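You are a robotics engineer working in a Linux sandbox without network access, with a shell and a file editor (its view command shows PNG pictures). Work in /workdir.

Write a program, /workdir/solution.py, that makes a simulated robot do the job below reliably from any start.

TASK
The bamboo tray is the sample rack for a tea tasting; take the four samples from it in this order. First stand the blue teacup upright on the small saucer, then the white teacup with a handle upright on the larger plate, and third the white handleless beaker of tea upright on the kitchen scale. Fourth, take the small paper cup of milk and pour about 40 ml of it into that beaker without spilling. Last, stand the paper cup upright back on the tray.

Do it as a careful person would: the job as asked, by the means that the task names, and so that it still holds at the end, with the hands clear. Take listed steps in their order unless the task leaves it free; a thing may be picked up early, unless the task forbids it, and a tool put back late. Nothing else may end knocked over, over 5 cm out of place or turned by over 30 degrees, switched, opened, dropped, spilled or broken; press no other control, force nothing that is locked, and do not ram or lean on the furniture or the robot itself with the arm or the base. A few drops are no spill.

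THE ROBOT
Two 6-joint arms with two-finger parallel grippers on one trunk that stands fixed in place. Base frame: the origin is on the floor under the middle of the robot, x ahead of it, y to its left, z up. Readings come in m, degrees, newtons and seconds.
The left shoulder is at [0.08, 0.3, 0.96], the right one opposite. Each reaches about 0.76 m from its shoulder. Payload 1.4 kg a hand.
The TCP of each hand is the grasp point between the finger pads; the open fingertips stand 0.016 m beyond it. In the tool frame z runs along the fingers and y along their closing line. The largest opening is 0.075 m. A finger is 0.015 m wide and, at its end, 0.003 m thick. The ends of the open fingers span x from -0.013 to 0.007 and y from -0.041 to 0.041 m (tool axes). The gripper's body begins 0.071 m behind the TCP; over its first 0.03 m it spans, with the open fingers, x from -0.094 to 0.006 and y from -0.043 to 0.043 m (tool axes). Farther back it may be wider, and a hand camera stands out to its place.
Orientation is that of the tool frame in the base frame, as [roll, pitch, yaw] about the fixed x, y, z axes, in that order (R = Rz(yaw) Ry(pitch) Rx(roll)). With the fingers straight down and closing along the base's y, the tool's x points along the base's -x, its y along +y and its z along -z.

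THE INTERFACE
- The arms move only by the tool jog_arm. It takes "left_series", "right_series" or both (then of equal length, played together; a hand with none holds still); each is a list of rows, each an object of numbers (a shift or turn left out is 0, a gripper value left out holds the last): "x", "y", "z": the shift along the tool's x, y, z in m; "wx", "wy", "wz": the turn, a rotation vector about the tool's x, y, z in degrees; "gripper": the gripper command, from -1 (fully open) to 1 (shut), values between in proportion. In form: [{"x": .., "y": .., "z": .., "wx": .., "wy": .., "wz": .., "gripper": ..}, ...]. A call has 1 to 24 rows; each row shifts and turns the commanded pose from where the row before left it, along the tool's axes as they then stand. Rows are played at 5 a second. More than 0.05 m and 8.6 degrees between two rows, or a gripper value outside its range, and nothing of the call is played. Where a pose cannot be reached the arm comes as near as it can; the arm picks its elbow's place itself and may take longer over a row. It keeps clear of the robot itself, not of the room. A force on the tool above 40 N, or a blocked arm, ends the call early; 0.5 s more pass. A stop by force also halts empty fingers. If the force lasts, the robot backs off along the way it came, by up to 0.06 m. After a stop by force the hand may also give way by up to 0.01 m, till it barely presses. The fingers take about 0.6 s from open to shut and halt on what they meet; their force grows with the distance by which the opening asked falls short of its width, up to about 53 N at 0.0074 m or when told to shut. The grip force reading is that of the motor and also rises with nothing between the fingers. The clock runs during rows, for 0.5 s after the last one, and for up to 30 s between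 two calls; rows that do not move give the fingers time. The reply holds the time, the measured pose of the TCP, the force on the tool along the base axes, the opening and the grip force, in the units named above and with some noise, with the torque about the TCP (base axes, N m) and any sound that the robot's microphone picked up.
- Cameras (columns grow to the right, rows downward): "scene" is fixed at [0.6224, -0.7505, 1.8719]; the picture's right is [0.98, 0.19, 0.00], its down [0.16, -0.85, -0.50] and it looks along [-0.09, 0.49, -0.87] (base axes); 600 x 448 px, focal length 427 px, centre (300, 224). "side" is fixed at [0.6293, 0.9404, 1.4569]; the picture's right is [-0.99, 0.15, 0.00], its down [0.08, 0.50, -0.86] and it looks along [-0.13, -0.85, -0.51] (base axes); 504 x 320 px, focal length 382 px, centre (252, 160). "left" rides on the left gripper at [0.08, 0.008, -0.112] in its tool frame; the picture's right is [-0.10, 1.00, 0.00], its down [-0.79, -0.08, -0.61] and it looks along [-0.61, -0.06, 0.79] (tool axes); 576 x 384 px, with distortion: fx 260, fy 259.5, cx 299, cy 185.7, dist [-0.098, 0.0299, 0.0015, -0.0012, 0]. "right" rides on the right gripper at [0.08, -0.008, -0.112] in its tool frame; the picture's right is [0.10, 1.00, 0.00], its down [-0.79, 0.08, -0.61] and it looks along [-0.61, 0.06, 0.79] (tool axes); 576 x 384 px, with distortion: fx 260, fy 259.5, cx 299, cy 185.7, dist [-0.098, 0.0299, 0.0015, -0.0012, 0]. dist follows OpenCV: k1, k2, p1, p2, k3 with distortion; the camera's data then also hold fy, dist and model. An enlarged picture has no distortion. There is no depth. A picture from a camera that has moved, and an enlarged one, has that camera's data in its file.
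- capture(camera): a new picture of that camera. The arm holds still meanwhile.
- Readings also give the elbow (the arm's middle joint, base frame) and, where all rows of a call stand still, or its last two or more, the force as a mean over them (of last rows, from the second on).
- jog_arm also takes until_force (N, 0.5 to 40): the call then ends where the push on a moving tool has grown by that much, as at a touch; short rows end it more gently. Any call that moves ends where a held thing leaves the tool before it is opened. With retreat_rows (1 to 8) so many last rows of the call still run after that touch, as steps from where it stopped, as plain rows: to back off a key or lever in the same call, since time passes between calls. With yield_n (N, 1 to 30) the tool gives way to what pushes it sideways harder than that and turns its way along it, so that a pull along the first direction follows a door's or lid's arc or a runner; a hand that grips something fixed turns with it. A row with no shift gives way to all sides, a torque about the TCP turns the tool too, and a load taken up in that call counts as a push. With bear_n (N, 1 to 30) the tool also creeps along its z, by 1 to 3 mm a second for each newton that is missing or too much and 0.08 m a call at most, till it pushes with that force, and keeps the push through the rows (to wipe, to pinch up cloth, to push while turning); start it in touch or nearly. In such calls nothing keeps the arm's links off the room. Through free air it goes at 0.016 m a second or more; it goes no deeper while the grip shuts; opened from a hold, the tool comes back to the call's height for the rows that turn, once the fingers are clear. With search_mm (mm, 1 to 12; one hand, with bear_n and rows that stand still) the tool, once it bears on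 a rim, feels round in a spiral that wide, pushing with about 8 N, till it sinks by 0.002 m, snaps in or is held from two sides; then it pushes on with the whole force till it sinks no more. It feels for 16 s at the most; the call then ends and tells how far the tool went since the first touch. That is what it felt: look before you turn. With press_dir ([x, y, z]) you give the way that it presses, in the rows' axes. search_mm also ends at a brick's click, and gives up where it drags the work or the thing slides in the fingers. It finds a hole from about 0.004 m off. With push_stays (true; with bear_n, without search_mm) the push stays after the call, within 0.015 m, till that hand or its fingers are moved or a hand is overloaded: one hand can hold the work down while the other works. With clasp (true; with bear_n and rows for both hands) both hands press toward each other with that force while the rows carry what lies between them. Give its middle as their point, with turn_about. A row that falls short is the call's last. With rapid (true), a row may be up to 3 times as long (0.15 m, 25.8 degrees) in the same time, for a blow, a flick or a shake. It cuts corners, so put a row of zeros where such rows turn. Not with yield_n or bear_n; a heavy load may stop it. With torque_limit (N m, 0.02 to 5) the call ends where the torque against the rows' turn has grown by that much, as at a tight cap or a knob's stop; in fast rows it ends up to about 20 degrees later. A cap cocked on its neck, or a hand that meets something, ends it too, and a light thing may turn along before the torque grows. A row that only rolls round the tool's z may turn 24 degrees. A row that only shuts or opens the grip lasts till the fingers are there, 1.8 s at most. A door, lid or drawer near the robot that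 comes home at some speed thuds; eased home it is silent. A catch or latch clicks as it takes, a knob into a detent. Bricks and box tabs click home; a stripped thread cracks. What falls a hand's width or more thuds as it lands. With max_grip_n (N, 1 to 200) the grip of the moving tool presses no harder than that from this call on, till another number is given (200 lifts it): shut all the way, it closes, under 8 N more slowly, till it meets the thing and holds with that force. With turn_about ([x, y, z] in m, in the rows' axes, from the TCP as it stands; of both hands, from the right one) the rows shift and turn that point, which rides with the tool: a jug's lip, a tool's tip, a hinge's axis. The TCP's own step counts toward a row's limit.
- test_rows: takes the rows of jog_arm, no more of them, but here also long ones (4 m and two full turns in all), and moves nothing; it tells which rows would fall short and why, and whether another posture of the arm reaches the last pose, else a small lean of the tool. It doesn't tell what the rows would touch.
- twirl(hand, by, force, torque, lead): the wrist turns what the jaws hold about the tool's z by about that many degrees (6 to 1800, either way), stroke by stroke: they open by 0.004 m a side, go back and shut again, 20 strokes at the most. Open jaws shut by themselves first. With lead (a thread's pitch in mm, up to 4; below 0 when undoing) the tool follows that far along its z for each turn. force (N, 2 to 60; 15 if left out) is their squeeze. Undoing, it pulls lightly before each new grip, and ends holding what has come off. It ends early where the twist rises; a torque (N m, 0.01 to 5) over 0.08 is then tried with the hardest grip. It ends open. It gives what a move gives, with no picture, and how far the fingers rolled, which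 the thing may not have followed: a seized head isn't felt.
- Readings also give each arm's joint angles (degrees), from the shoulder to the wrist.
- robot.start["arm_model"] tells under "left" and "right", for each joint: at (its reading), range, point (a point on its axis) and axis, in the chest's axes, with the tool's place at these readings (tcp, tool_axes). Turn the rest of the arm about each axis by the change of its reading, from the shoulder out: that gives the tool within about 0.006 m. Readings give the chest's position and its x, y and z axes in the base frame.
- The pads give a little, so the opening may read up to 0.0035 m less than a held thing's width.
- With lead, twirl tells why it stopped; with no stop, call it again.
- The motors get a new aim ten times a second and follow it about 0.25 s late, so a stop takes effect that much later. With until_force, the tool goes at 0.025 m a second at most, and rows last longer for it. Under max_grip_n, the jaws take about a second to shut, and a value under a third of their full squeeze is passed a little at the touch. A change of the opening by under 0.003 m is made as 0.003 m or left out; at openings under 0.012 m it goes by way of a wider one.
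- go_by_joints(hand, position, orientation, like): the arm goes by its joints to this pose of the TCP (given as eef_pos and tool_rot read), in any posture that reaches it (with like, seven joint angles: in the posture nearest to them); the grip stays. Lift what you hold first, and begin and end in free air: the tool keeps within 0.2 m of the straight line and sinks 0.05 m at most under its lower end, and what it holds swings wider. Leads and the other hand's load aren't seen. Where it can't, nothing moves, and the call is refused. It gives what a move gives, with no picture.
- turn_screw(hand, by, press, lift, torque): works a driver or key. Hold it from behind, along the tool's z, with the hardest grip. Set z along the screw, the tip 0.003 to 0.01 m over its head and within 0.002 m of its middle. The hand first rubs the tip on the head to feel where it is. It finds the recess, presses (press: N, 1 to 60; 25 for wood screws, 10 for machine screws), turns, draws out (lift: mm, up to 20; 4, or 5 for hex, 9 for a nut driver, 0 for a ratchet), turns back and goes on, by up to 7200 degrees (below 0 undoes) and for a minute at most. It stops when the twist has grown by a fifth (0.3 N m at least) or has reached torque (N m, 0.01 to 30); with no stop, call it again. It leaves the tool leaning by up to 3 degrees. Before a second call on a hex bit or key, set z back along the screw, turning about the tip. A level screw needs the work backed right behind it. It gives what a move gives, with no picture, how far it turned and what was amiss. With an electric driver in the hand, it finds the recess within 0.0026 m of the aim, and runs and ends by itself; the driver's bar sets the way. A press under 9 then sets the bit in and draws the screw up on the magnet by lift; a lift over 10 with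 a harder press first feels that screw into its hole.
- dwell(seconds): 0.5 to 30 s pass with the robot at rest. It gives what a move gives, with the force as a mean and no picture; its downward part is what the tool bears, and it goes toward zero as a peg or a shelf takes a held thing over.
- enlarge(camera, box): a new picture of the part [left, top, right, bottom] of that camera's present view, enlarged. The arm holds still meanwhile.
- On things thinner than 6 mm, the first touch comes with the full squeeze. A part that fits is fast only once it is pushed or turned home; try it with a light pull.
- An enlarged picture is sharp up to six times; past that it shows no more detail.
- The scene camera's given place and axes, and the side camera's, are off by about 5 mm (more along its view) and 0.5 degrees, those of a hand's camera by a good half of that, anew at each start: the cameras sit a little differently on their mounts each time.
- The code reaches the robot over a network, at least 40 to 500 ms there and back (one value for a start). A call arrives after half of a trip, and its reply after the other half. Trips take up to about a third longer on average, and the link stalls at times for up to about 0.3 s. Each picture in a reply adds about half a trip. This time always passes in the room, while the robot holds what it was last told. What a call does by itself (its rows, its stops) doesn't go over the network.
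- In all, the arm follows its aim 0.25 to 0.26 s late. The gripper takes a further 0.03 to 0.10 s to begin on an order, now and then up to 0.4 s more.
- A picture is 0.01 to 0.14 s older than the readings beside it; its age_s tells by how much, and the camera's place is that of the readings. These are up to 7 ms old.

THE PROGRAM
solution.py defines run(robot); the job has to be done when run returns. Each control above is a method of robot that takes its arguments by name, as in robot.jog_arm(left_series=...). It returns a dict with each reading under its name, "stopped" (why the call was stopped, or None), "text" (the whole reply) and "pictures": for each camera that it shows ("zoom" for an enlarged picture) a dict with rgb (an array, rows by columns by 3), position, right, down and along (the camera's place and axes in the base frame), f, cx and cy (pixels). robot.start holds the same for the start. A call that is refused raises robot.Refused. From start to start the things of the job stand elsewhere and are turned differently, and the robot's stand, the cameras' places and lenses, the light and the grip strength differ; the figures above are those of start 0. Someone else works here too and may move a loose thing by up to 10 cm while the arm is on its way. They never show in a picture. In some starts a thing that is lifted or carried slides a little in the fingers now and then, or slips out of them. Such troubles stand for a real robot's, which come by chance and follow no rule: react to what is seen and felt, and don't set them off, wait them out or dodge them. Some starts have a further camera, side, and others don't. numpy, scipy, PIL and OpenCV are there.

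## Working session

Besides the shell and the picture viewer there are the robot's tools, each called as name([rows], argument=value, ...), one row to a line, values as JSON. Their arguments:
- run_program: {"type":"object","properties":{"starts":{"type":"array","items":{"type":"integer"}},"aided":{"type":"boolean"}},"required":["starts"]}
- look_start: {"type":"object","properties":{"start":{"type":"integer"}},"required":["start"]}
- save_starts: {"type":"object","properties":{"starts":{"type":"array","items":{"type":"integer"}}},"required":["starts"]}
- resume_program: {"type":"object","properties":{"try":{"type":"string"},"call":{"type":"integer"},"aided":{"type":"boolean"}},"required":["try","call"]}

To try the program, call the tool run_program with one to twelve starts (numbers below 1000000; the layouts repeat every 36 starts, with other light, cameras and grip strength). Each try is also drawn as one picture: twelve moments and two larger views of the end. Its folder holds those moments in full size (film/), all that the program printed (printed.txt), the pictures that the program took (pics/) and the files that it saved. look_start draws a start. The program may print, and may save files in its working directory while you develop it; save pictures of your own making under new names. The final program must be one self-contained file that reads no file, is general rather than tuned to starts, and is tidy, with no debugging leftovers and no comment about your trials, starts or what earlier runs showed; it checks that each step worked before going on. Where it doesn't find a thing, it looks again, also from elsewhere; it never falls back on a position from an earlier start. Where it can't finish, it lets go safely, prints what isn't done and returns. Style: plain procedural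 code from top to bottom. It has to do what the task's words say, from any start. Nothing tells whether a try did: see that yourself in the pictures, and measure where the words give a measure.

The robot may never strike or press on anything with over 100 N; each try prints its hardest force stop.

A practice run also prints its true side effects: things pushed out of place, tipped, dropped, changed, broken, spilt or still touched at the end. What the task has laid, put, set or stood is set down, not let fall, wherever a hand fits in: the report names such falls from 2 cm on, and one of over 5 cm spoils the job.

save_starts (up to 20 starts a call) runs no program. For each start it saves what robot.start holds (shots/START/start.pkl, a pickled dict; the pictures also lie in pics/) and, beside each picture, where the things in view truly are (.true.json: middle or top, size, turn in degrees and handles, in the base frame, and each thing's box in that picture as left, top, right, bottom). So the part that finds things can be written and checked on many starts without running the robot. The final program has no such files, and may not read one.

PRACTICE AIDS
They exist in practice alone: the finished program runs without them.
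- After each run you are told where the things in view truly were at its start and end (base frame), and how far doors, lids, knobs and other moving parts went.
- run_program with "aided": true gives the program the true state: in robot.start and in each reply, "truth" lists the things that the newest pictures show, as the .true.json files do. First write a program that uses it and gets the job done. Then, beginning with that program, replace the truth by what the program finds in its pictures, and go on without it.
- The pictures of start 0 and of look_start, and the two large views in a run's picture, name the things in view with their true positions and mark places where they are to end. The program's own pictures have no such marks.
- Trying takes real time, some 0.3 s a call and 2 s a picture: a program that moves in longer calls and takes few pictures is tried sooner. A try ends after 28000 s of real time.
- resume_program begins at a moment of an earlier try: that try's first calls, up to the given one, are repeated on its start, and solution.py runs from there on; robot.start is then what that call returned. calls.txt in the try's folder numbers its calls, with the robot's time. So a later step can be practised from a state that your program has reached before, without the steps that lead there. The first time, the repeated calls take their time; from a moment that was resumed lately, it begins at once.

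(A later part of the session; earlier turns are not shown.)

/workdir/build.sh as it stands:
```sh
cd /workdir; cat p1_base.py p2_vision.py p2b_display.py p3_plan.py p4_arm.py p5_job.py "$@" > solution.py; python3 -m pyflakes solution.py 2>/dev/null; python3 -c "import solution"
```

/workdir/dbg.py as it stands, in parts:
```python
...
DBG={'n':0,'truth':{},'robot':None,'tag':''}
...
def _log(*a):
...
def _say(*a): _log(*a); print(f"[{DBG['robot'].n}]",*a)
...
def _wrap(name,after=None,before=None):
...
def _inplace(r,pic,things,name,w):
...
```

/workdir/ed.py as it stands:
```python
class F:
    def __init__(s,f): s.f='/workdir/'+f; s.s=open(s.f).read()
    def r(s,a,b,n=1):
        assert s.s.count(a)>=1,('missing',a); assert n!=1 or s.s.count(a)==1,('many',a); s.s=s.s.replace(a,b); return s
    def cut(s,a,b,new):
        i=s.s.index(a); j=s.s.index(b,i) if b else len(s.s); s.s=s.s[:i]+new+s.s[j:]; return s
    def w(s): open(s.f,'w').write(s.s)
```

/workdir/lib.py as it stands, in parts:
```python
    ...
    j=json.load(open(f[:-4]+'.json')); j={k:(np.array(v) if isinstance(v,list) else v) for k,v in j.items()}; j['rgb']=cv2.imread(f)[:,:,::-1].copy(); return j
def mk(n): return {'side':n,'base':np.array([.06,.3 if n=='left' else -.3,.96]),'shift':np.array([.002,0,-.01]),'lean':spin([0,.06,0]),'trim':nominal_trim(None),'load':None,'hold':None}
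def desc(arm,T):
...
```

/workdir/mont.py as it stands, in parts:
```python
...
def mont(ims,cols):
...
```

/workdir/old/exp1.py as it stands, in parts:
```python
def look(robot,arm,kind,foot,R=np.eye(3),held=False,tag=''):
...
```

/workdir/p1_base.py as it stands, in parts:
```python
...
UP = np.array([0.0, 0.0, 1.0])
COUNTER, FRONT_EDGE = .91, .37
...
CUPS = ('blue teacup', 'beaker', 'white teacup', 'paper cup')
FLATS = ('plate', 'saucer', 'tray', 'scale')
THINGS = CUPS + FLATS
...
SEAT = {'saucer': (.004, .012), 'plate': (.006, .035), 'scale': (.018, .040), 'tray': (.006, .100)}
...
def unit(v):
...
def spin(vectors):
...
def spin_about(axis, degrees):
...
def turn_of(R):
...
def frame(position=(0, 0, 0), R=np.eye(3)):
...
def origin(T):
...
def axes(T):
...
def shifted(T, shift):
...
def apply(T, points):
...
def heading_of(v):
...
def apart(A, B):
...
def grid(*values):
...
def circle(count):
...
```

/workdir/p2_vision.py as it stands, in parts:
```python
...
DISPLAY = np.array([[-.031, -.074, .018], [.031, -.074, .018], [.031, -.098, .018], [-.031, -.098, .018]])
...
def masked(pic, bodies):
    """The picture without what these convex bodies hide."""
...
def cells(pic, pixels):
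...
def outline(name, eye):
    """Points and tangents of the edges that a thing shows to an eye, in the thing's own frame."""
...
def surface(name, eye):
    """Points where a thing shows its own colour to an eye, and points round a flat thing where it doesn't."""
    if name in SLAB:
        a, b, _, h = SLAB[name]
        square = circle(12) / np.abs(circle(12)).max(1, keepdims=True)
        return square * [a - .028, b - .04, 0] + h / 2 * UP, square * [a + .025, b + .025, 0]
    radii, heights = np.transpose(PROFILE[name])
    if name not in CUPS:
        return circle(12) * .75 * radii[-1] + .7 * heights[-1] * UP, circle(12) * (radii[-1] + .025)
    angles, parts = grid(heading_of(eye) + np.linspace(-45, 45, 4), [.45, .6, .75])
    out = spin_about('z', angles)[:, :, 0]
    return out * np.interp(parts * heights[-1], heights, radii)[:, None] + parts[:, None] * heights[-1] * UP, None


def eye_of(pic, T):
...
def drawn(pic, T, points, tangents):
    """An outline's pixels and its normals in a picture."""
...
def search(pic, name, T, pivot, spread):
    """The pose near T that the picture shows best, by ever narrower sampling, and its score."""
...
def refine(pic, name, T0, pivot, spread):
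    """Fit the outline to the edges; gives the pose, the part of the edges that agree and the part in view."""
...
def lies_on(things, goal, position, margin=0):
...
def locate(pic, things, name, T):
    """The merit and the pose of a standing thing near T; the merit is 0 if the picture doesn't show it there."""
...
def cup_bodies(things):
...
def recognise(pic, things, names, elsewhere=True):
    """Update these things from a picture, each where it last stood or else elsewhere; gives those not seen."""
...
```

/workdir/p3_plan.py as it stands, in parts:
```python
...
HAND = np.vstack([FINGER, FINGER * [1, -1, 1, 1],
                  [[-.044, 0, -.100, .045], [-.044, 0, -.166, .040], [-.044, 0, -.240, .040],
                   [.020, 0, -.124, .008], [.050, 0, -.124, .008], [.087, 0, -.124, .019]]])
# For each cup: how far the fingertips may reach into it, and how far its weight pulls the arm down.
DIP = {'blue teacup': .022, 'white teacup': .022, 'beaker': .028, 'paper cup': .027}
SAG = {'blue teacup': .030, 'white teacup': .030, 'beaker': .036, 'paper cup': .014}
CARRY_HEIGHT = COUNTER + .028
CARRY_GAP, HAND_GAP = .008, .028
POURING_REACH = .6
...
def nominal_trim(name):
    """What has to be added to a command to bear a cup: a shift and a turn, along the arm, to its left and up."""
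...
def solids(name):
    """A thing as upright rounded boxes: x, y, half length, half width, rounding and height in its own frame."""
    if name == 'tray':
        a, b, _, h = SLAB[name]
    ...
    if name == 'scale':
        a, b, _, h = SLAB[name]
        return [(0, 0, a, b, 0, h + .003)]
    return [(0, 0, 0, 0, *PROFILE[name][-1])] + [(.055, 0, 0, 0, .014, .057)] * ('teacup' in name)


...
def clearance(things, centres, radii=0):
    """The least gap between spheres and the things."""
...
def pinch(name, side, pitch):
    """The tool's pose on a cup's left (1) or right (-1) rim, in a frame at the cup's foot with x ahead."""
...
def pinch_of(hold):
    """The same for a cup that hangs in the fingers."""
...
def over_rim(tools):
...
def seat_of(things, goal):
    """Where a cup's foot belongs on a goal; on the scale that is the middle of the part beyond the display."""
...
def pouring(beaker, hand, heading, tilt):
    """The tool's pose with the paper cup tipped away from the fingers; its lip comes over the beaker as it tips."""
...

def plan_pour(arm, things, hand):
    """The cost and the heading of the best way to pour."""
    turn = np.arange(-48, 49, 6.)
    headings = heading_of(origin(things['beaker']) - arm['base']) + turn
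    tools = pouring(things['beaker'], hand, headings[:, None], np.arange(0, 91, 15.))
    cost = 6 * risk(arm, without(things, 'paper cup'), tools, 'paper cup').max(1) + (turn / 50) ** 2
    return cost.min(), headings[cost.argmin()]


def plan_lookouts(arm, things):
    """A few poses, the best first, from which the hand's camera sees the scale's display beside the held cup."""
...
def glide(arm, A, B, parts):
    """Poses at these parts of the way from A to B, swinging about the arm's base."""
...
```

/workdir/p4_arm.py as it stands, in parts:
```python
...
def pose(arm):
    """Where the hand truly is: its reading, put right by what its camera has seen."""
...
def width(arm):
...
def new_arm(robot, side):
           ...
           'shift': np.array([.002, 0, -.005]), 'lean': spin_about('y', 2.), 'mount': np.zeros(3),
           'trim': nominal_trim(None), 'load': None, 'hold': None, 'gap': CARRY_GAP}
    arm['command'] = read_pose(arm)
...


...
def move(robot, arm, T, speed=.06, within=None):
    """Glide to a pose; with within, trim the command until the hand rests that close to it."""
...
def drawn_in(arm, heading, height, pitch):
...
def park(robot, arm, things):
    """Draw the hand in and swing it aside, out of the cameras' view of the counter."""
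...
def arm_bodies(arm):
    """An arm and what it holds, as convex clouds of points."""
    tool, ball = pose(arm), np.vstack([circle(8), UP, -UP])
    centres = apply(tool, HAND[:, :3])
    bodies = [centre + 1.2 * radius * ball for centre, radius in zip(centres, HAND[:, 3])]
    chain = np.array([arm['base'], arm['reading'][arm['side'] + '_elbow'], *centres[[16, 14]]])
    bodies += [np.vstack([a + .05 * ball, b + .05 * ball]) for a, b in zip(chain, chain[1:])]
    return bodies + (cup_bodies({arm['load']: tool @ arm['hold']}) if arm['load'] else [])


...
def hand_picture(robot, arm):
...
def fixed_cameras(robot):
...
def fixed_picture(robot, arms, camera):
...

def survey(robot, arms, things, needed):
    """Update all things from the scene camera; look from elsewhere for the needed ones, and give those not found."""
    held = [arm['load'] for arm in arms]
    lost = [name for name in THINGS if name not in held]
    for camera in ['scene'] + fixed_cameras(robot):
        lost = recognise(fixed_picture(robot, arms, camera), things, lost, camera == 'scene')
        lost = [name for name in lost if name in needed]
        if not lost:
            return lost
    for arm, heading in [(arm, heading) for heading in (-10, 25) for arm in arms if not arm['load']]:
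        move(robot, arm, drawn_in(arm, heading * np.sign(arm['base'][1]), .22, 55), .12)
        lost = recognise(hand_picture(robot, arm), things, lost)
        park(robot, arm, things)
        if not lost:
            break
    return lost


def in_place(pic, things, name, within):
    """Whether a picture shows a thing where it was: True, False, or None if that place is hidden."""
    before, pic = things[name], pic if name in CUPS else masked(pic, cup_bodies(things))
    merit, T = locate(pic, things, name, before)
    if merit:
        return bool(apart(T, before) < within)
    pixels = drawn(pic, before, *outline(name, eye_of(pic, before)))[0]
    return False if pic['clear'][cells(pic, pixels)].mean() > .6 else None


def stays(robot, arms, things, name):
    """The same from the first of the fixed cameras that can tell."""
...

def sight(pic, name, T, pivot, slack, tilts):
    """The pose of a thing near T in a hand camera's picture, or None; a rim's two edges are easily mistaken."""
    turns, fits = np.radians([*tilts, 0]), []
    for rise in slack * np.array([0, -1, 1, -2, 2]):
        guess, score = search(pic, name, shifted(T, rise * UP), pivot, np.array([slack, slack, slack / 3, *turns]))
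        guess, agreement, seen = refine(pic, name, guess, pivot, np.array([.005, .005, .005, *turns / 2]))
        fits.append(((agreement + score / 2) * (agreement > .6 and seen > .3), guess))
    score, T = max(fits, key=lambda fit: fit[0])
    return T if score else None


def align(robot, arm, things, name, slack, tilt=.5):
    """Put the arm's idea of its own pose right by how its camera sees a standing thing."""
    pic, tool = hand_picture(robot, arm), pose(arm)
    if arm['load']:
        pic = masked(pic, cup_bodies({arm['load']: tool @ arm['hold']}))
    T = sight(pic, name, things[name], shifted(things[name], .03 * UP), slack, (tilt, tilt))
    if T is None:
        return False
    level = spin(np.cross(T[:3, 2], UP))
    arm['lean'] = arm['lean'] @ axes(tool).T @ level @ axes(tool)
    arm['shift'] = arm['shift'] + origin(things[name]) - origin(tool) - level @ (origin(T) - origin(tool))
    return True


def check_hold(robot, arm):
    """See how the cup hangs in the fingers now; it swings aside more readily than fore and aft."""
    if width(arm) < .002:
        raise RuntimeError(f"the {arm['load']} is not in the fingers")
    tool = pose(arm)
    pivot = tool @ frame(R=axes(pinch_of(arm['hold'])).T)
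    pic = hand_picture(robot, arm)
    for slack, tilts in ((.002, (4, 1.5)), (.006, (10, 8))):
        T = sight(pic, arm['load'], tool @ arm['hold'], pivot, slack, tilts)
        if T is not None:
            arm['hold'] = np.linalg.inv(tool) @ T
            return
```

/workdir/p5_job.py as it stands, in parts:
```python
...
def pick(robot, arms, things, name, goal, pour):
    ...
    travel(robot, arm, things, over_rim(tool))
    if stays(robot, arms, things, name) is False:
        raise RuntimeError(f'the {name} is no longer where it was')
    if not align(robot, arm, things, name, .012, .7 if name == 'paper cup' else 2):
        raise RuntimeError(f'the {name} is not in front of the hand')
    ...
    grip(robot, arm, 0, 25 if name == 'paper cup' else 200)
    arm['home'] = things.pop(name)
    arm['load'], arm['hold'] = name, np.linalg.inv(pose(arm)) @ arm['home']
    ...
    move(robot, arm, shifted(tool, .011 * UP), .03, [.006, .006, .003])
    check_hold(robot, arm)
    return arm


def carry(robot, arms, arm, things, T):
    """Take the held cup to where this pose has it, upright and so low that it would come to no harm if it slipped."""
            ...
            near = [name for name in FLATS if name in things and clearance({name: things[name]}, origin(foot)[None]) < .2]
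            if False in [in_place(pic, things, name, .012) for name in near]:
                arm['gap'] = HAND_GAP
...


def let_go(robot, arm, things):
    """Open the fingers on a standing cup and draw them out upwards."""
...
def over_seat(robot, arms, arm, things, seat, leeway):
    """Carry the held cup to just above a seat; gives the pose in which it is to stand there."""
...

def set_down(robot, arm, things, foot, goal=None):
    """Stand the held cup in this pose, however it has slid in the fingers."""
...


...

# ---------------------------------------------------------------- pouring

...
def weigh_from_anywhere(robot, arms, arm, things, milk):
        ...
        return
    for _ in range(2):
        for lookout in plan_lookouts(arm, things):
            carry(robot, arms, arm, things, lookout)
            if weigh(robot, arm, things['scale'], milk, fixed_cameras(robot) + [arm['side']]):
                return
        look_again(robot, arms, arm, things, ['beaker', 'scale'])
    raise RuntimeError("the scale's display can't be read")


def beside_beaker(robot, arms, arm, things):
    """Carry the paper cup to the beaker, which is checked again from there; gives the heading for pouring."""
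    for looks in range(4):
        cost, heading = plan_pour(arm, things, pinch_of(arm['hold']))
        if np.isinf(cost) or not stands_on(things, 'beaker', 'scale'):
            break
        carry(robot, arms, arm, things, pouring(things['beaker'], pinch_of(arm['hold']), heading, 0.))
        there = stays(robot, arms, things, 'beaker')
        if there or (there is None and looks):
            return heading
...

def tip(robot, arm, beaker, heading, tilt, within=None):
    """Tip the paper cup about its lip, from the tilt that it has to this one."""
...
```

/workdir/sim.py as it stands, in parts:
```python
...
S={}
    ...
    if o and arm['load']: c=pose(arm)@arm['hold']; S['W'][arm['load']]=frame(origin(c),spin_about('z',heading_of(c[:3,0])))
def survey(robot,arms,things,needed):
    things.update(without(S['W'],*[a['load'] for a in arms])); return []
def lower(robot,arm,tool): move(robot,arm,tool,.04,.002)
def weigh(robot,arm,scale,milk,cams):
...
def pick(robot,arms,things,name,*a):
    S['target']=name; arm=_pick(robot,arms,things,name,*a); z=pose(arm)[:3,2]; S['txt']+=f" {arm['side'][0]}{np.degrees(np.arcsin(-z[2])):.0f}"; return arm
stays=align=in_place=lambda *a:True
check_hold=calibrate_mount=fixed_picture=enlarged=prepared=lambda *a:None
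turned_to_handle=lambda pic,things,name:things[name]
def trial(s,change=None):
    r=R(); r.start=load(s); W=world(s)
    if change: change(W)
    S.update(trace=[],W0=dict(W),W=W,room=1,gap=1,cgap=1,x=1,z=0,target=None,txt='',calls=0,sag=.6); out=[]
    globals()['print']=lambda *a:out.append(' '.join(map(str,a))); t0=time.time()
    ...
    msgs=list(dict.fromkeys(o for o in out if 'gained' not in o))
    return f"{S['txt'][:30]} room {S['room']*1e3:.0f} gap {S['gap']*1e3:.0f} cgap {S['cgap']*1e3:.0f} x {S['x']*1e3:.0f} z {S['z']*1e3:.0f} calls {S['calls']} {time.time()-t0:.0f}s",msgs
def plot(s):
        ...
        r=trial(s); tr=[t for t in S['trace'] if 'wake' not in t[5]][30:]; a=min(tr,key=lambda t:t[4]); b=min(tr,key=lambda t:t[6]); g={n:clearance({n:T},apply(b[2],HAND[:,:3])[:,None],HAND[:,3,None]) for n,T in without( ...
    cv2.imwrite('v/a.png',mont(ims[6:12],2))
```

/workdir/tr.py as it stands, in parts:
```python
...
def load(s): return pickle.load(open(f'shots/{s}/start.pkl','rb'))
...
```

View /workdir/v/a.png

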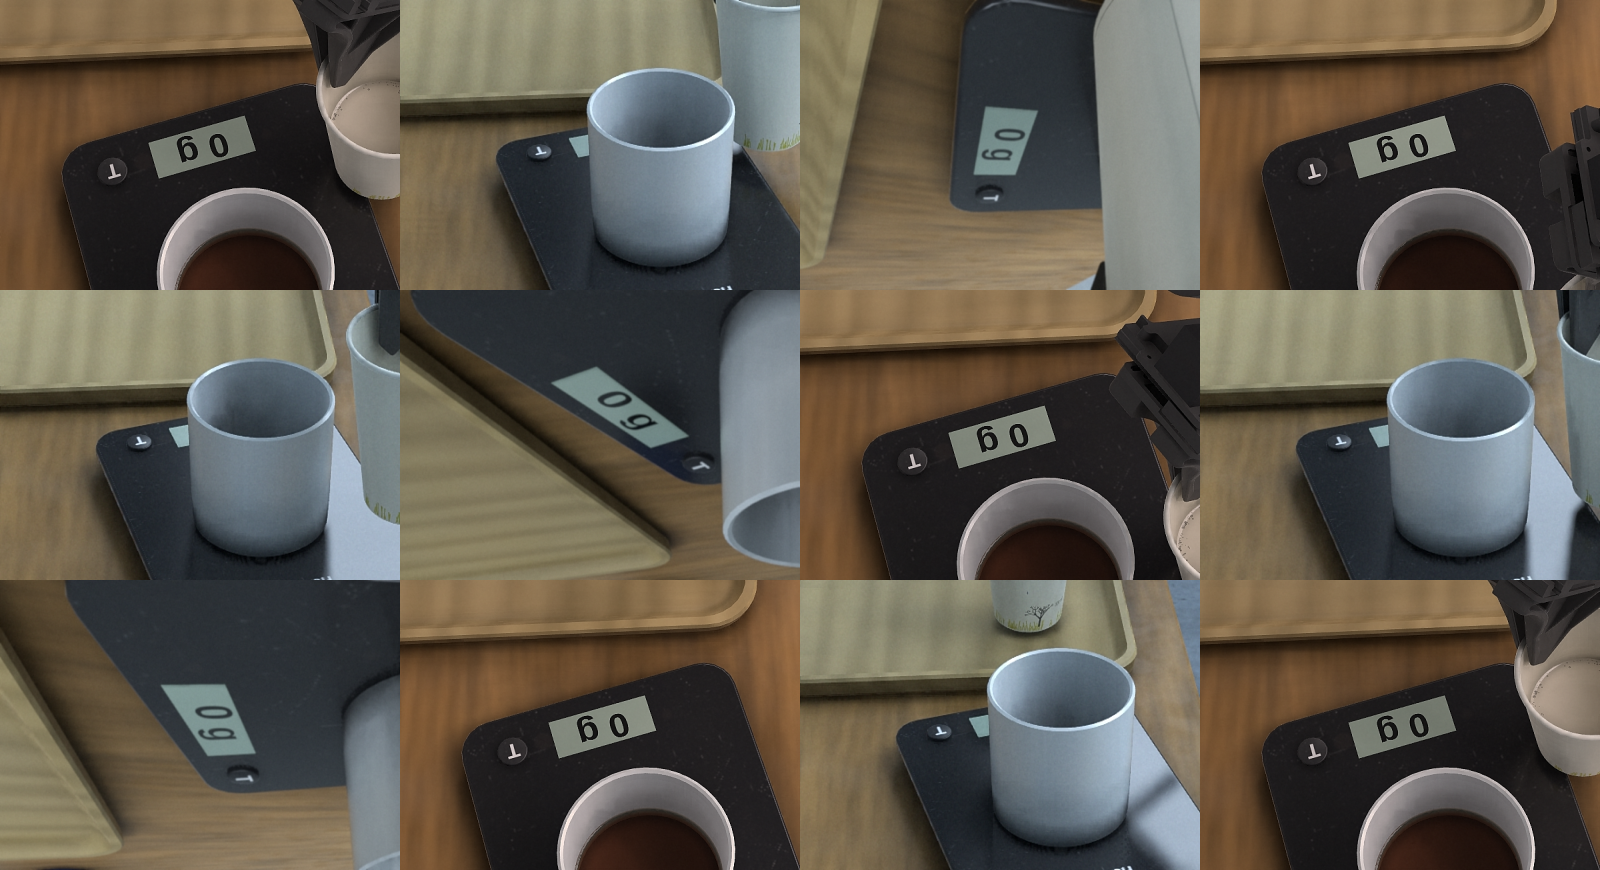

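```bash
cd /workdir && awk -F'[][ ]' '$2>=536 && $2<552' runs/013_start9/log.txt | grep -v "sight" | cut -c1-170; grep -h "  z " runs/013_start{2,13}/log.txt | cut -c1-260; python3 - <<'E'
import re,glob,numpy as np
for s in (2,3,6,7,9,13):
    d={}
    for l in open(f'runs/013_start{s}/log.txt'):
        if 'PICK' in l: k=l.split('PICK')[1].strip()[:3]
        m=re.search(r'hold .*cup\[(.*?)\] tilt (\S+) true\[(.*?)\] (\S+)',l)
        if m and float(m[2])<20: d.setdefault(k,[]).append((int(m[3].split()[2])-int(m[1].split()[2]),float(m[4])))
    print(s,*[f"{k} dz{[a for a,b in v[:7]]} t{[int(b) for a,b in v[:7]]}".replace(', ',',') for k,v in d.items()])
E
```

```text
[538 587s]  tip 0.0 is 1.3 w4.7 room 40 lip[ 46 -89  43] true lip[ 52 -84  46] 1
[539 587s]   glance scene None
[540 587s]   glance side None
[540 587s] LOOKOUTS 3
[542 590s]    step [547 381 939] miss [ 0 -1  0] w4.7
[543 590s]  hold l room 44 p[ 560  348 1027] pitch 48 lag[-4 -1 -4] r[-0.9  0.9  0.2] w4.7 cup[548 379 938] tilt 0.5 true[548 380 938] 1
[544 592s]   !! jog_arm None click
[546 594s]    step [529 379 939] miss [1 0 3] w4.7
[549 597s]    step [507 378 939] miss [0 0 0] w4.7
[550 598s]    step [484 377 939] miss [-1  1  0] w4.7
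[83 105s]   z 921 916 919 920 925 937 932 933 934 932 931 937 936 926 928 917 922 928 931 939 932 931 933 932 932 932
[160 196s]   z 925 921 920 926 944 934 928 930 933 935 935 936 928 918 935 948 948 942 938 933 936 937 937 937 938 938 938
[234 282s]   z 917 922 933 931 931 931 931 934 937 938 938 938 938 938 938 948 939 940 940 940
[299 361s]   z 929 927 923 927 936 936 936 936 942 941 938 937 938 940 938 939 951
[389 466s]   z 946 939 947 940 939 939 938 934 934 934 935 924 925 925 925 924 924 924 924
[79 92s]   z 923 923 925 934 933 932 932 932 927 921 920 917 916 915 925 930 935 934 935 936 936 934 934 934
[158 170s]   z 931 928 924 918 923 925 924 928 932 932 932 932 931 933 937 937 944 946 937 940 939 940 941 941 933 935 935
[231 246s]   z 925 923 929 932 934 933 932 935 933 938 938 937 937 938 948 947 937 934 937 939 940 940
[301 320s]   z 927 927 925 923 927 933 934 934 934 935 935 935 935 941 940 942 941 939 952
[401 422s]   z 942 940 940 941 939 935 936 943 937 932 932 932 932 932 924 920 921 922 921 921 922 919 924
2 blu dz[-11,-1,1,2,3,3] t[8,2,1,1,1,1] whi dz[-9,-1,0,-1,-3,-4,-4] t[8,1,1,2,4,4,3] bea dz[-2,0,1,0,0,1] t[3,1,1,2,2,1] pap dz[-5,-1,-1,3,2,-9,-7] t[6,1,1,0,1,3,1]
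3 blu dz[-13,-4,-2,-2,-2,-2] t[9,2,1,1,2,2] whi dz[-11,-1,-1,0,0,-2] t[8,1,1,1,2,3]
6 blu dz[-12,-5,-4,-3,-3,-2] t[7,2,2,2,2,2] whi dz[-10,-2,-1,1,-1,-2,-3] t[8,1,2,1,1,3,3] bea dz[-2,-2,-2,-2,-3,-4,-3] t[2,2,2,3,3,4,2] pap dz[-3,-2,3,4,3,-4,-5] t[4,3,0,0,1,1,2]
7 blu dz[-20,-17,-15,-9,-8,-10] t[7,10,9,7,9,9] whi dz[-9,-2,-3,-5,-5,-6] t[8,2,1,3,3,3] bea dz[-3,-1,-4,-5,-6,-7] t[3,0,2,1,3,3] pap dz[-6,1,2,1,2,4,4] t[7,1,0,2,1,1,0]
9 blu dz[-14,-7,-4,-3,-3,-3] t[9,4,1,1,2,2] whi dz[-12,-3,-1,-1,-1,-1] t[8,2,1,1,2,2] bea dz[-2,-2,-2,-1,-1,-4,-3] t[2,2,2,2,2,4,4] pap dz[-2,2,2,3,2,5,6] t[6,1,0,0,0,2,0]
13 blu dz[-7,-2,-1,-3,-1,-1,-2] t[4,0,1,4,2,2,2] whi dz[-9,-1,-1,-1,-1,-1] t[7,1,1,0,1,1] bea dz[-3,-2,-1,-2,-2,-2] t[2,1,1,2,1,1] pap dz[-5,-1,1,2,2,5,5] t[6,2,2,0,0,1,1]
```

```bash
cd /workdir && awk -F'[][ ]' '$2>=20 && $2<95' runs/013_start7/log.txt | grep -v "step\|in_place" | cut -c1-150 | head -30; python3 - <<'E'
import cv2
from mont import mont
fs=[f'runs/013_start7/ov{i:03d}.jpg' for i in (3,4,5,6)]
cv2.imwrite('v/a.png',mont([cv2.imread(f)[180:,200:700] for f in fs],4))
E
```

```text
[25 41s]   sight ov3 blue teacup d [ 5 18  0] tilt [ 0.5 -0.2] q0.79 s1.00 
[25 41s]   shift [ -3 -17  -5] lean [ 0.2  2.5 -0.2]
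[31 47s]   sight ov4 blue teacup d [ 2 -2  1] tilt [ 0.1 -0. ] q0.78 s0.95 
[31 47s]   shift [ -5 -15  -6] lean [ 0.2  2.6 -0.2]
[38 54s]   TRUTH MOVED blue teacup [ 7  0 -4]
[38 54s]  shut r room 62 p[427  11 978] pitch 45 lag[ 3 -2  3] r[-0.5 -1.3 -0.8] w5.3
[40 56s]   sight ov5 blue teacup d [-4 -3  9] tilt [-3.   2.8] q0.71 s0.71 
[40 56s]  hold r room 63 p[426  10 982] pitch 45 lag[  2  -3 -12] r[-1.7  0.9 -0.6] w5.0 cup[442 -24 929] tilt 4.1 true[455  -9 909] 7
[40 56s] PUT saucer
[47 62s]   sight ov6 blue teacup d [ 1  1 -4] tilt [0.4 3.1] q0.83 s0.77 
[47 62s]  hold r room 65 p[427  10 982] pitch 40 lag[-1 -2 11] r[ 0.1 -0.8 -0.1] w5.0 cup[447 -19 924] tilt 3.2 true[457  -6 907] 10
[58 73s]   sight ov7 blue teacup d [ 2  8 -2] tilt [7.5 5.8] q0.80 s0.77 
[58 73s]  hold r room 59 p[427 -65 990] pitch 40 lag[ -6   0 -17] r[-1.4  3.2  0.3] w5.0 cup[447 -91 931] tilt 9.5 true[455 -82 916] 9
[66 81s]   sight ov8 blue teacup d [0 1 0] tilt [1.1 2.2] q0.93 s0.74 
[66 81s]  hold r room 46 p[ 420 -140  978] pitch 38 lag[ -8  -1 -16] r[-1.2  3.7  0.5] w5.0 cup[ 443 -173  925] tilt 2.5 true[ 449 -161  916] 7
[73 88s]   sight ov9 blue teacup d [ 0 -1 -1] tilt [-2.1  1.6] q0.90 s0.77 
[73 88s]  hold r room 44 p[ 430 -207  984] pitch 37 lag[ -6   1 -15] r[-0.6  3.2  0.4] w5.0 cup[ 449 -246  932] tilt 2.6 true[ 454 -231  924] 9
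[79 94s]   z 928 928 927 928 928 928 925 925 925 924 924 924 932 933 932 931 931 921 925 932 930 933 933 932 932 932 932
[81 94s]   sight ov10 blue teacup d [0 1 0] tilt [0.7 1.5] q0.87 s0.77 
[81 94s]  hold r room 42 p[ 437 -258  985] pitch 36 lag[ -8   0 -17] r[-0.1  3.7  0.4] w5.0 cup[ 451 -297  932] tilt 1.7 true[ 456 -283  922] 9
[82 94s]   sight ov11 saucer d [-3 -6 -1] tilt [-0.5 -0.2] q1.00 s0.50 
[82 94s]   shift [-2 -9 -5] lean [-0.1  2.7  0.2]
[86 100s]  lowered miss [4 1 6] r room 36 p[ 442 -256  972] pitch 33 lag[5 2 3] r[ 0.4 -1.7 -0. ] w5.0 cup[ 459 -296  920] tilt 1.8 true[ 461 -288  90
```

View /workdir/v/a.png

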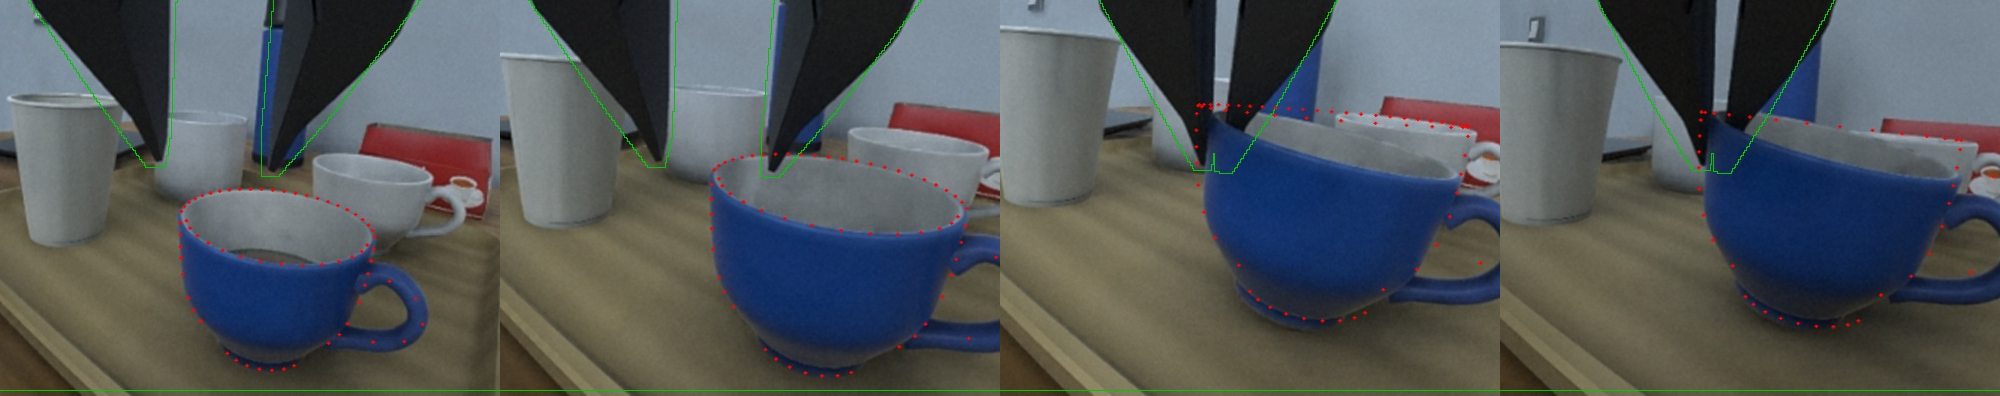

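```bash
cd /workdir
python3 - <<'E'
from ed import F
F('p2_vision.py').r("grid(heading_of(eye) + np.linspace(-45, 45, 4), [.45, .6, .75])","grid(heading_of(eye) + np.linspace(-54, 54, 4), [.45, .6, .75, .9])").w()
f=F('p3_plan.py')
f.r("""# For each cup: how far the fingertips may reach into it, and how far its weight pulls the arm down.
""","""# For each cup: how far the fingertips may reach into it, how far its weight pulls the arm down, and by how many
# degrees it sags in the pinch.
""").r("CARRY_HEIGHT =","HANG = {'blue teacup': 7, 'white teacup': 7, 'beaker': 2.5, 'paper cup': 6}\nCARRY_HEIGHT =")
f.r("CARRY_GAP, HAND_GAP = .008, .028","CARRY_GAP, HAND_GAP = .009, .028")
f.r('''    """A thing as upright rounded boxes: x, y, half length, half width, rounding and height in its own frame."""''',
'''    """A thing as upright rounded boxes: x, y, half length, half width, rounding and height in its own frame."""''')
f.r("""        return [(0, 0, a, b, 0, h + .003)]
""","""        tare_button = (.055, -.087, 0, 0, .012, h + .016)
        return [(0, 0, a, b, 0, h + .001), tare_button]
""")
f.r("""def plan_pour(arm, things, hand):
    \"\"\"The cost and the heading of the best way to pour.\"\"\"
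""","""def hides_display(arm, things, tools, hand):
    \"\"\"Whether the hand, the paper cup or the beaker hides the scale's display from every fixed camera at these poses.\"\"\"
    cup = apply(np.linalg.inv(hand), np.outer([.02, .05, .08], UP))
    spheres = np.vstack([HAND, np.column_stack([cup, [.03, .035, .04]]), [-.044, 0, -.3, .05]])
    display, hidden = apply(things['scale'], DISPLAY).mean(0), True
    for sight in unit(arm['cameras'] - display):
        gap = np.linalg.norm(np.cross(apply(tools, spheres[:, :3]) - display, sight), axis=-1) - spheres[:, 3]
        behind_beaker = clearance({'beaker': things['beaker']}, display + np.outer(np.arange(0, .2, .01), sight)) < .008
        hidden = hidden & (behind_beaker | (gap.min(-1) < .015))
    return hidden


def plan_pour(arm, things, hand):
    \"\"\"The cost and the heading of the best way to pour.\"\"\"
""").r(""".max(1) + (turn / 50) ** 2
    return cost.min(), headings""",""".max(1) + (turn / 50) ** 2
    cost += 2 * hides_display(arm, things, tools[:, 3:6], hand).mean(1)
    return cost.min(), headings""")
f.w()

f=F('p4_arm.py')
f.r("'hold': None, 'gap': CARRY_GAP}","'hold': None, 'gap': CARRY_GAP, 'doubts': {},\n           'cameras': np.array([robot.start['pictures'][camera]['position'] for camera in fixed_cameras(robot)])}")
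f.r("np.vstack([circle(8), UP, -UP])","np.vstack([circle(8), .6 * circle(8) + .8 * UP, .6 * circle(8) - .8 * UP])").r("np.vstack([a + .05 * ball, b + .05 * ball])","np.vstack([a + .068 * ball, b + .068 * ball])")
f.r("chain = np.array([arm['base'], arm['reading'][arm['side'] + '_elbow'], *centres[[16, 14]]])","chain = np.array([arm['base'], arm['reading'][arm['side'] + '_elbow'], centres[16]])")
f.cut("def survey(","def sight(",'''def survey(robot, arms, things, needed):
    """Update all things from the scene camera; look from elsewhere for the needed ones, and give those not found."""
    lost = THINGS
    for camera in ['scene'] + fixed_cameras(robot):
        pic = fixed_picture(robot, arms, camera)
        lost = recognise(pic, things, lost) if camera == 'scene' else recognise(pic, dict(things), lost, False)
        lost = [name for name in lost if name in needed]
        if not lost:
            return lost
    for arm, heading in [(arm, heading) for heading in (-10, 25) for arm in arms]:
        move(robot, arm, drawn_in(arm, heading * np.sign(arm['base'][1]), .22, 55), .12)
        lost = recognise(hand_picture(robot, arm), things, lost)
        park(robot, arm, things)
        if not lost:
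            break
    return lost


def in_place(pic, things, name):
    """Whether the scene camera shows a thing where it was: True, False, or None if that place is hidden."""
    before, pic = things[name], pic if name in CUPS else masked(pic, cup_bodies(things))
    merit, T = locate(pic, things, name, before)
    if merit:
        return bool(apart(T, before) < .012)
    pixels = drawn(pic, before, *outline(name, eye_of(pic, before)))[0]
    return False if pic['clear'][cells(pic, pixels)].mean() > .6 else None


''')
f.cut("def sight(",None,'''def sight(pic, name, T, pivot, slack, tilts):
    """The pose of a thing near T in a hand camera's picture, or None; a rim's two edges are easily mistaken."""
    spread, fits = np.array([slack, slack, slack, *np.radians(tilts), 0]), []
    for rise in slack * np.array([0, -1, 1, -2, 2]):
        guess, score = search(pic, name, shifted(T, rise * UP), pivot, spread * [1, 1, .33, 1, 1, 1])
        guess, agreement, seen = refine(pic, name, guess, pivot, np.minimum(spread, [.005] * 3 + [.03] * 3))
        change = np.linalg.inv(pivot) @ guess @ np.linalg.inv(T) @ pivot
        oddness = ((np.append(origin(change), turn_of(axes(change)))[:5] / spread[:5]) ** 2).sum()
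        fits.append(((agreement + score / 2 - .01 * oddness) * (agreement > .6 and seen > .3), guess))
    merit, T = max(fits, key=lambda fit: fit[0])
    return T if merit > .7 else None


def spot(robot, arm, things, name, slack, tilt=.5):
    """The pose in which the hand's camera sees a standing thing near its place, or None."""
    pic = hand_picture(robot, arm)
    if arm['load']:
        pic = masked(pic, cup_bodies({arm['load']: pose(arm) @ arm['hold']}))
    return sight(pic, name, things[name], shifted(things[name], .03 * UP), slack, (tilt, tilt))


def align(robot, arm, things, name, slack, tilt=.5):
    """Put the arm's idea of its own pose right by how its camera sees a standing thing."""
    T, tool = spot(robot, arm, things, name, slack, tilt), pose(arm)
    if T is None:
        return False
    level = spin(np.cross(T[:3, 2], UP))
    arm['lean'] = arm['lean'] @ axes(tool).T @ level @ axes(tool)
    arm['shift'] = arm['shift'] + origin(things[name]) - origin(tool) - level @ (origin(T) - origin(tool))
    return True


def make_sure(robot, arms, arm, things, name):
    """Check on arrival that a thing hasn't been moved; a doubt that a survey has proved wrong isn't raised again."""
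    there = in_place(fixed_picture(robot, arms, 'scene'), things, name)
    if there is None:
        there = spot(robot, arm, things, name, .012, 2) is not None
    if not there and not (name in arm['doubts'] and apart(arm['doubts'][name], things[name]) < .008):
        arm['doubts'][name], arm['gap'] = things[name], HAND_GAP
        raise RuntimeError(f'the {name} may have been moved')


def check_hold(robot, arm):
    """See how the cup hangs in the fingers now; it swings aside more readily than fore and aft."""
    if width(arm) < .002:
        raise RuntimeError(f"the {arm['load']} is not in the fingers")
    pic, tool = hand_picture(robot, arm), pose(arm)
    pivot = tool @ frame(R=axes(pinch_of(arm['hold'])).T)
    for slack, tilts in ((.0015, (2.5, 1.5)), (.005, (10, 8))):
        T = sight(pic, arm['load'], tool @ arm['hold'], pivot, slack, tilts)
        if T is not None:
            arm['hold'] = np.linalg.inv(tool) @ T
            return
''').w()

f=F('p5_job.py')
f.r("""    if stays(robot, arms, things, name) is False:
        raise RuntimeError(f'the {name} is no longer where it was')
""","""    make_sure(robot, arms, arm, things, name)
""")
f.cut("    arm['home'] = things.pop(name)","    check_hold(robot, arm)\n    return arm","""    arm['load'], arm['home'] = name, things.pop(name)
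    hand = pinch_of(np.linalg.inv(pose(arm)) @ arm['home'])
    roll = axes(pose(arm)) @ axes(hand).T @ spin_about('x', -np.sign(hand[1, 3]) * HANG[name])
    rolled = frame(origin(pose(arm)), roll @ axes(hand))
    arm['hold'], arm['trim'], arm['gap'] = np.linalg.inv(rolled) @ arm['home'], .7 * nominal_trim(name), CARRY_GAP
    move(robot, arm, shifted(rolled, CARRY_GAP * UP), .03, [.006, .006, .003])
""")
f.r("in_place(pic, things, name, .012)","in_place(pic, things, name)")
f.cut("def set_down(","# ---------------------------------------------------------------- pouring",'''def set_down(robot, arm, things, foot):
    """Stand the held cup in this pose, however it has slid in the fingers."""
    check_hold(robot, arm)
    lower(robot, arm, foot @ pinch_of(arm['hold']))
    let_go(robot, arm, things)


def put(robot, arms, arm, things, goal):
    """Stand the held cup on its goal; the small saucer needs a close look."""
    foot = over_seat(robot, arms, arm, things, seat_of(things, goal), .7 * SEAT[goal][1])
    make_sure(robot, arms, arm, things, goal)
    if goal == 'saucer':
        align(robot, arm, things, goal, .01)
    set_down(robot, arm, things, foot)


def put_back(robot, arms, arm, things):
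    """Stand the held cup where it was taken from; a place on the tray goes along with the tray."""
    if lies_on(things, 'tray', origin(arm['home'])):
        before = origin(things['tray'])
        recognise(fixed_picture(robot, arms, 'scene'), things, ['tray'])
        arm['home'] = shifted(arm['home'], origin(things['tray']) - before)
    set_down(robot, arm, things, over_seat(robot, arms, arm, things, origin(arm['home']), .005))


def clear_away(robot, arms, arm, things):
    """Leave an arm empty and parked, whatever it was doing."""
    if arm['load'] and width(arm) > .002:
        put_back(robot, arms, arm, things)
    elif arm['load']:
        let_go(robot, arm, things)
    for _ in range(3):
        if clearance(things, apply(pose(arm), HAND[:, :3]), HAND[:, 3]) < .008:
            move(robot, arm, glide(arm, pose(arm), over_rim(pose(arm)), [.5])[0], .05)
    park(robot, arm, things)


''')
f.cut("    for _ in range(2):\n        for lookout","def tip(",'''    for lookout in plan_lookouts(arm, things):
        carry(robot, arms, arm, things, lookout)
        if weigh(robot, arm, things['scale'], milk, fixed_cameras(robot) + [arm['side']]):
            return
    raise RuntimeError("the scale's display can't be read")


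def beside_beaker(robot, arms, arm, things):
    """Carry the paper cup to the beaker; gives the heading for pouring."""
    cost, heading = plan_pour(arm, things, pinch_of(arm['hold']))
    if np.isinf(cost):
        raise RuntimeError('the beaker is out of reach for pouring')
    carry(robot, arms, arm, things, pouring(things['beaker'], pinch_of(arm['hold']), heading, 0.))
    return heading


''')
f.r("""            check_hold(robot, arm)
            align(robot, arm, things, 'beaker', .006)
""","""            check_hold(robot, arm)
            make_sure(robot, arms, arm, things, 'beaker')
            align(robot, arm, things, 'beaker', .006)
""")
f.w()
F('lib.py').r("'load':None,'hold':None}","'load':None,'hold':None,'gap':CARRY_GAP}").w()
F('sim.py').r("stays=align=in_place=lambda *a:True","align=in_place=lambda *a:True").r("return arm\n","""return arm
_beside=beside_beaker
def beside_beaker(robot,arms,arm,things):
    h=_beside(robot,arms,arm,things); hand=pinch_of(arm['hold']); S['txt']+=f" side{np.sign(hand[1,3]):.0f} hid{hides_display(arm,things,pouring(things['beaker'],hand,h,np.array([45.,60,75])),hand).sum()}"; return h
""").r("S['txt'][:30]","S['txt'][:34]").r("r.start=load(s);","r.start=load(s)\n    if os.environ.get('NOSIDE'): r.start['pictures'].pop('side')\n   ").w()
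E
sh build.sh && (NOSIDE=1 python3 sim.py | cut -c1-60 > v/noside.txt &) ; python3 sim.py | cut -c1-86 > v/side.txt; sleep 8; paste v/side.txt <(cut -c19-38 v/noside.txt)
```

```text
0  r45 r39 l36 l38 side-1 hid0 room 15 gap 21 cgap 18 x 439 z 939 calls 197 5s [] None	 side-1 hid0 room 15
1  r45 r32 l36 l30 side-1 hid0 room 18 gap 8 cgap 20 x 430 z 937 calls 184 4s [] None 	 side-1 hid0 room 18
2  r45 r32 l40 l42 side-1 hid0 room 14 gap 14 cgap 19 x 466 z 949 calls 188 4s [] whit	 side-1 hid2 room 14
3  r45 r32 l40 l45 side-1 hid0 room 17 gap 12 cgap 19 x 441 z 937 calls 187 5s [] whit	 side-1 hid0 room 17
4  r45 r33 l38 l42 side-1 hid0 room 18 gap 20 cgap 19 x 474 z 937 calls 197 5s [] whit	 side-1 hid0 room 18
5  r45 r31 l46 l43 side-1 hid0 room 12 gap 18 cgap 19 x 427 z 938 calls 191 6s [] whit	 side-1 hid0 room 12
6  r45 r33 l40 l45 side-1 hid0 room 18 gap 15 cgap 18 x 478 z 937 calls 192 5s [] None	 side-1 hid0 room 18
7  r45 r32 l44 l40 side-1 hid0 room 5 gap 16 cgap 20 x 442 z 952 calls 184 5s [] white	 side-1 hid0 room 5 
8  r45 r35 l46 l45 side1 hid0 room 14 gap 21 cgap 6 x 376 z 937 calls 215 5s [] white 	 side1 hid0 room 14 
9  r45 r30 l42 l32 side1 hid0 room 9 gap 6 cgap 6 x 407 z 952 calls 204 8s [] None mov	 side1 hid0 room 9 g
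10  r45 r32 l40 l45 side1 hid1 room 17 gap 14 cgap 7 x 413 z 937 calls 212 7s [] white	5 side1 hid1 room 17
11  r45 r32 l36 l36 side-1 hid0 room 10 gap 15 cgap 18 x 478 z 937 calls 177 5s [] whi	6 side-1 hid1 room 1
12  r45 r31 l46 l45 side-1 hid0 room 16 gap 18 cgap 17 x 444 z 937 calls 188 5s [] whi	5 side-1 hid3 room 1
13  r45 r33 l36 l36 side-1 hid0 room 15 gap 21 cgap 18 x 459 z 937 calls 190 4s [] Non	6 side1 hid0 room 15
14  r45 r32 l40 l42 side-1 hid0 room 8 gap 14 cgap 19 x 483 z 961 calls 197 4s [] whit	2 side-1 hid0 room 8
15  r45 r32 l40 l45 side-1 hid0 room 23 gap 4 cgap 19 x 427 z 937 calls 192 4s [] whit	5 side-1 hid0 room 2
16  r45 r41 l42 l38 side-1 hid0 room 17 gap 22 cgap 20 x 417 z 937 calls 179 5s [] Non	8 side-1 hid0 room 1
17  r45 r33 l46 l45 side-1 hid0 room 22 gap 22 cgap 17 x 437 z 938 calls 196 6s [] whi	5 side-1 hid0 room 2
18  r45 r35 l46 l45 side-1 hid0 room 19 gap 22 cgap 19 x 399 z 938 calls 187 5s [] whi	5 side-1 hid0 room 1
19  r45 r41 l46 l45 side-1 hid0 room 22 gap 23 cgap 19 x 394 z 937 calls 193 4s [] Non	5 side-1 hid0 room 2
```

```bash
cd /workdir && sed -i 's/ims\[6:12\]/ims[:6]/' sim.py && python3 sim.py 8 9 10 44 | cut -c1-100
```

```text
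8  r45 r35 l46 l45 side1 hid0 room 14 gap 21 cgap 6 x 376 z 937 calls 215 5s [] white teacup move<ca
9  r45 r30 l42 l32 side1 hid0 room 9 gap 6 cgap 6 x 407 z 952 calls 204 5s [] None move<pick | white
10  r45 r32 l40 l45 side1 hid1 room 17 gap 14 cgap 7 x 413 z 937 calls 212 5s [] white teacup move<c
44  r45 r35 l46 l45 side1 hid0 room 14 gap 21 cgap 6 x 376 z 937 calls 215 5s [] white teacup move<c
```

View /workdir/v/a.png

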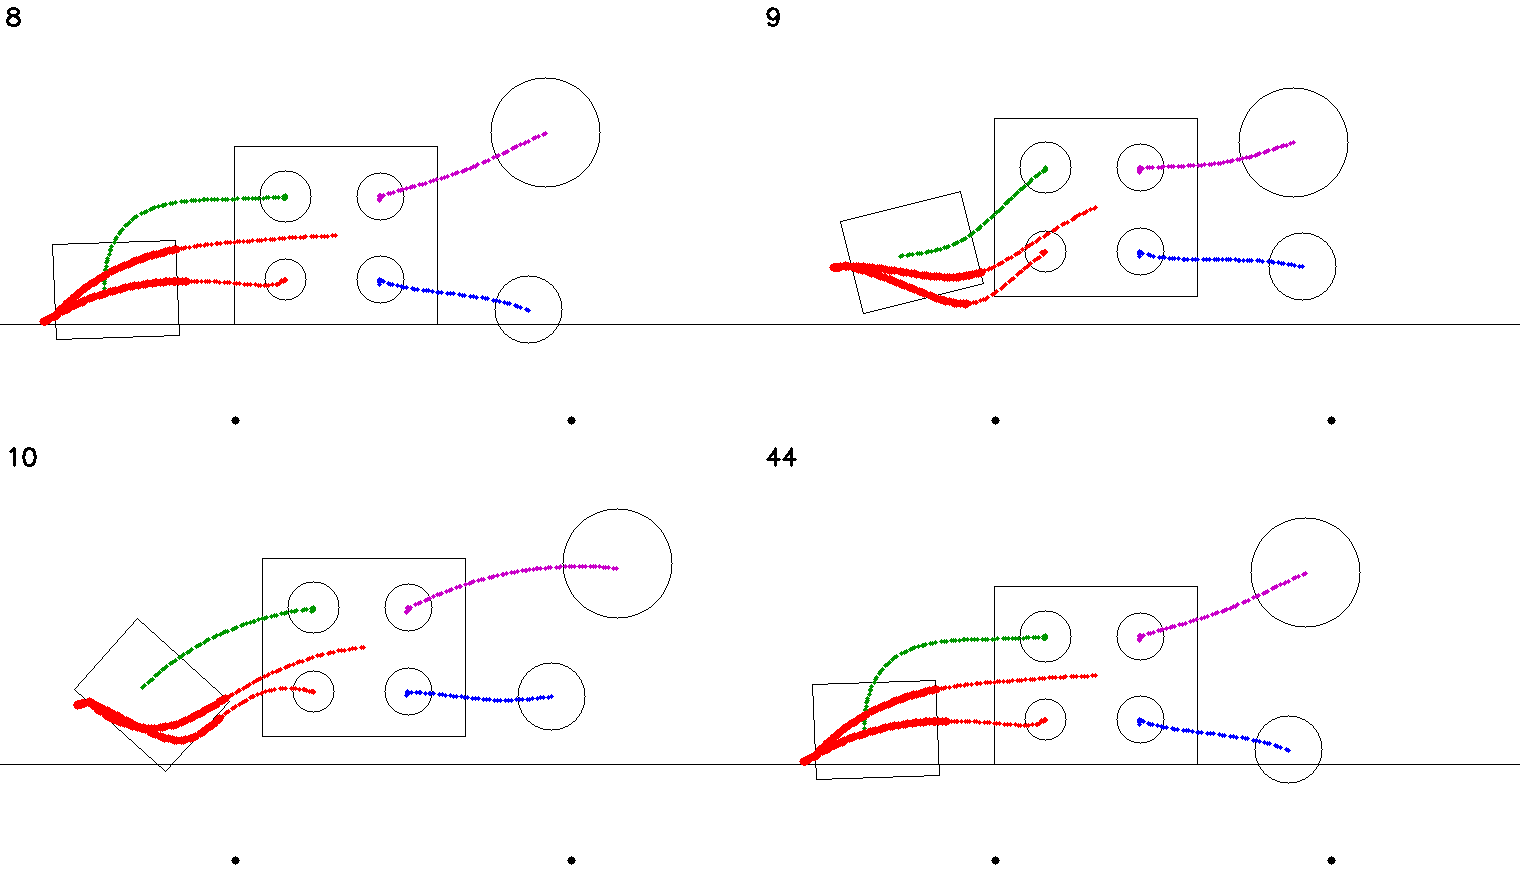

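```bash
cd /workdir && python3 - <<'E'
from ed import F
F('p1_base.py').r("COUNTER, FRONT_EDGE = .91, .37","COUNTER, FRONT_EDGE = .91, .31").w()
f=F('p3_plan.py')
f.r("FRONT_EDGE - .06 - centres","FRONT_EDGE - centres")
f.r("""    cost += 10 * (cups[..., 2, 3] - COUNTER) + 30 * np.maximum(FRONT_EDGE + .04 - cups[..., 0, 3], 0)
""","""    nearest = min(T[0, 3] for T in things.values())
    cost += 10 * (cups[..., 2, 3] - COUNTER) + 30 * np.maximum(nearest - .01 - cups[..., 0, 3], 0)
""")
f.r(".3 * (side != (-1 if pour else 1)), tool))","(3 * (side > 0) if pour else .3 * (side < 0)), tool))")
f.r("""    direct, plans = glide(arm, A, B, parts), []
""","""    direct, plans = glide(arm, A, B, parts), []
    taller = {name: shifted(T, .015 * (name in CUPS) * UP) for name, T in things.items()}
""").r("if arm['load'] else {}, things):","if arm['load'] else {}, taller):")
f.w()
f=F('dbg.py')
f.r("    if r is None or q<.68:\n        _pickle.dump(({k:v for k,v in pic.items() if k!='features'},name,T,a)","    if 1:\n        _pickle.dump(({k:v for k,v in pic.items() if k!='features'},name,T,a,r,DBG['truth'].get(name))")
f.r("def _inplace(r,pic,things,name,w):","def _inplace(r,pic,things,name):")
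f.r("_wrap('look_again',before=lambda *a:_say('LOOK AGAIN'))","""_wrap('put_back',before=lambda *a:_say('PUT BACK'))
_wrap('make_sure',lambda r,robot,arms,arm,things,name:name in FLATS and spot(robot,arm,things,name,.012,2))""")
f.r("_say('LOOKOUTS'","_log('LOOKOUTS'")
f.w()
E
sh build.sh dbg.py && python3 sim.py 8 9 10 12 19| cut -c1-100
```

```text
8  r45 r35 l46 l45 side-1 hid3 room 14 gap 21 cgap 17 x 396 z 937 calls 201 5s [] white teacup move<
9  r45 r30 l42 l45 side-1 hid3 room 9 gap 6 cgap 17 x 473 z 952 calls 189 3s [] None move<pick | whi
10  r45 r32 l40 l42 side-1 hid2 room 14 gap 14 cgap 17 x 485 z 937 calls 195 3s [] None travel<pick 
12  r45 r31 l46 l45 side-1 hid0 room 16 gap 18 cgap 17 x 444 z 937 calls 188 4s [] white teacup move
19  r45 r41 l46 l45 side-1 hid0 room 22 gap 23 cgap 19 x 394 z 937 calls 193 3s [] None move<pick | 
```

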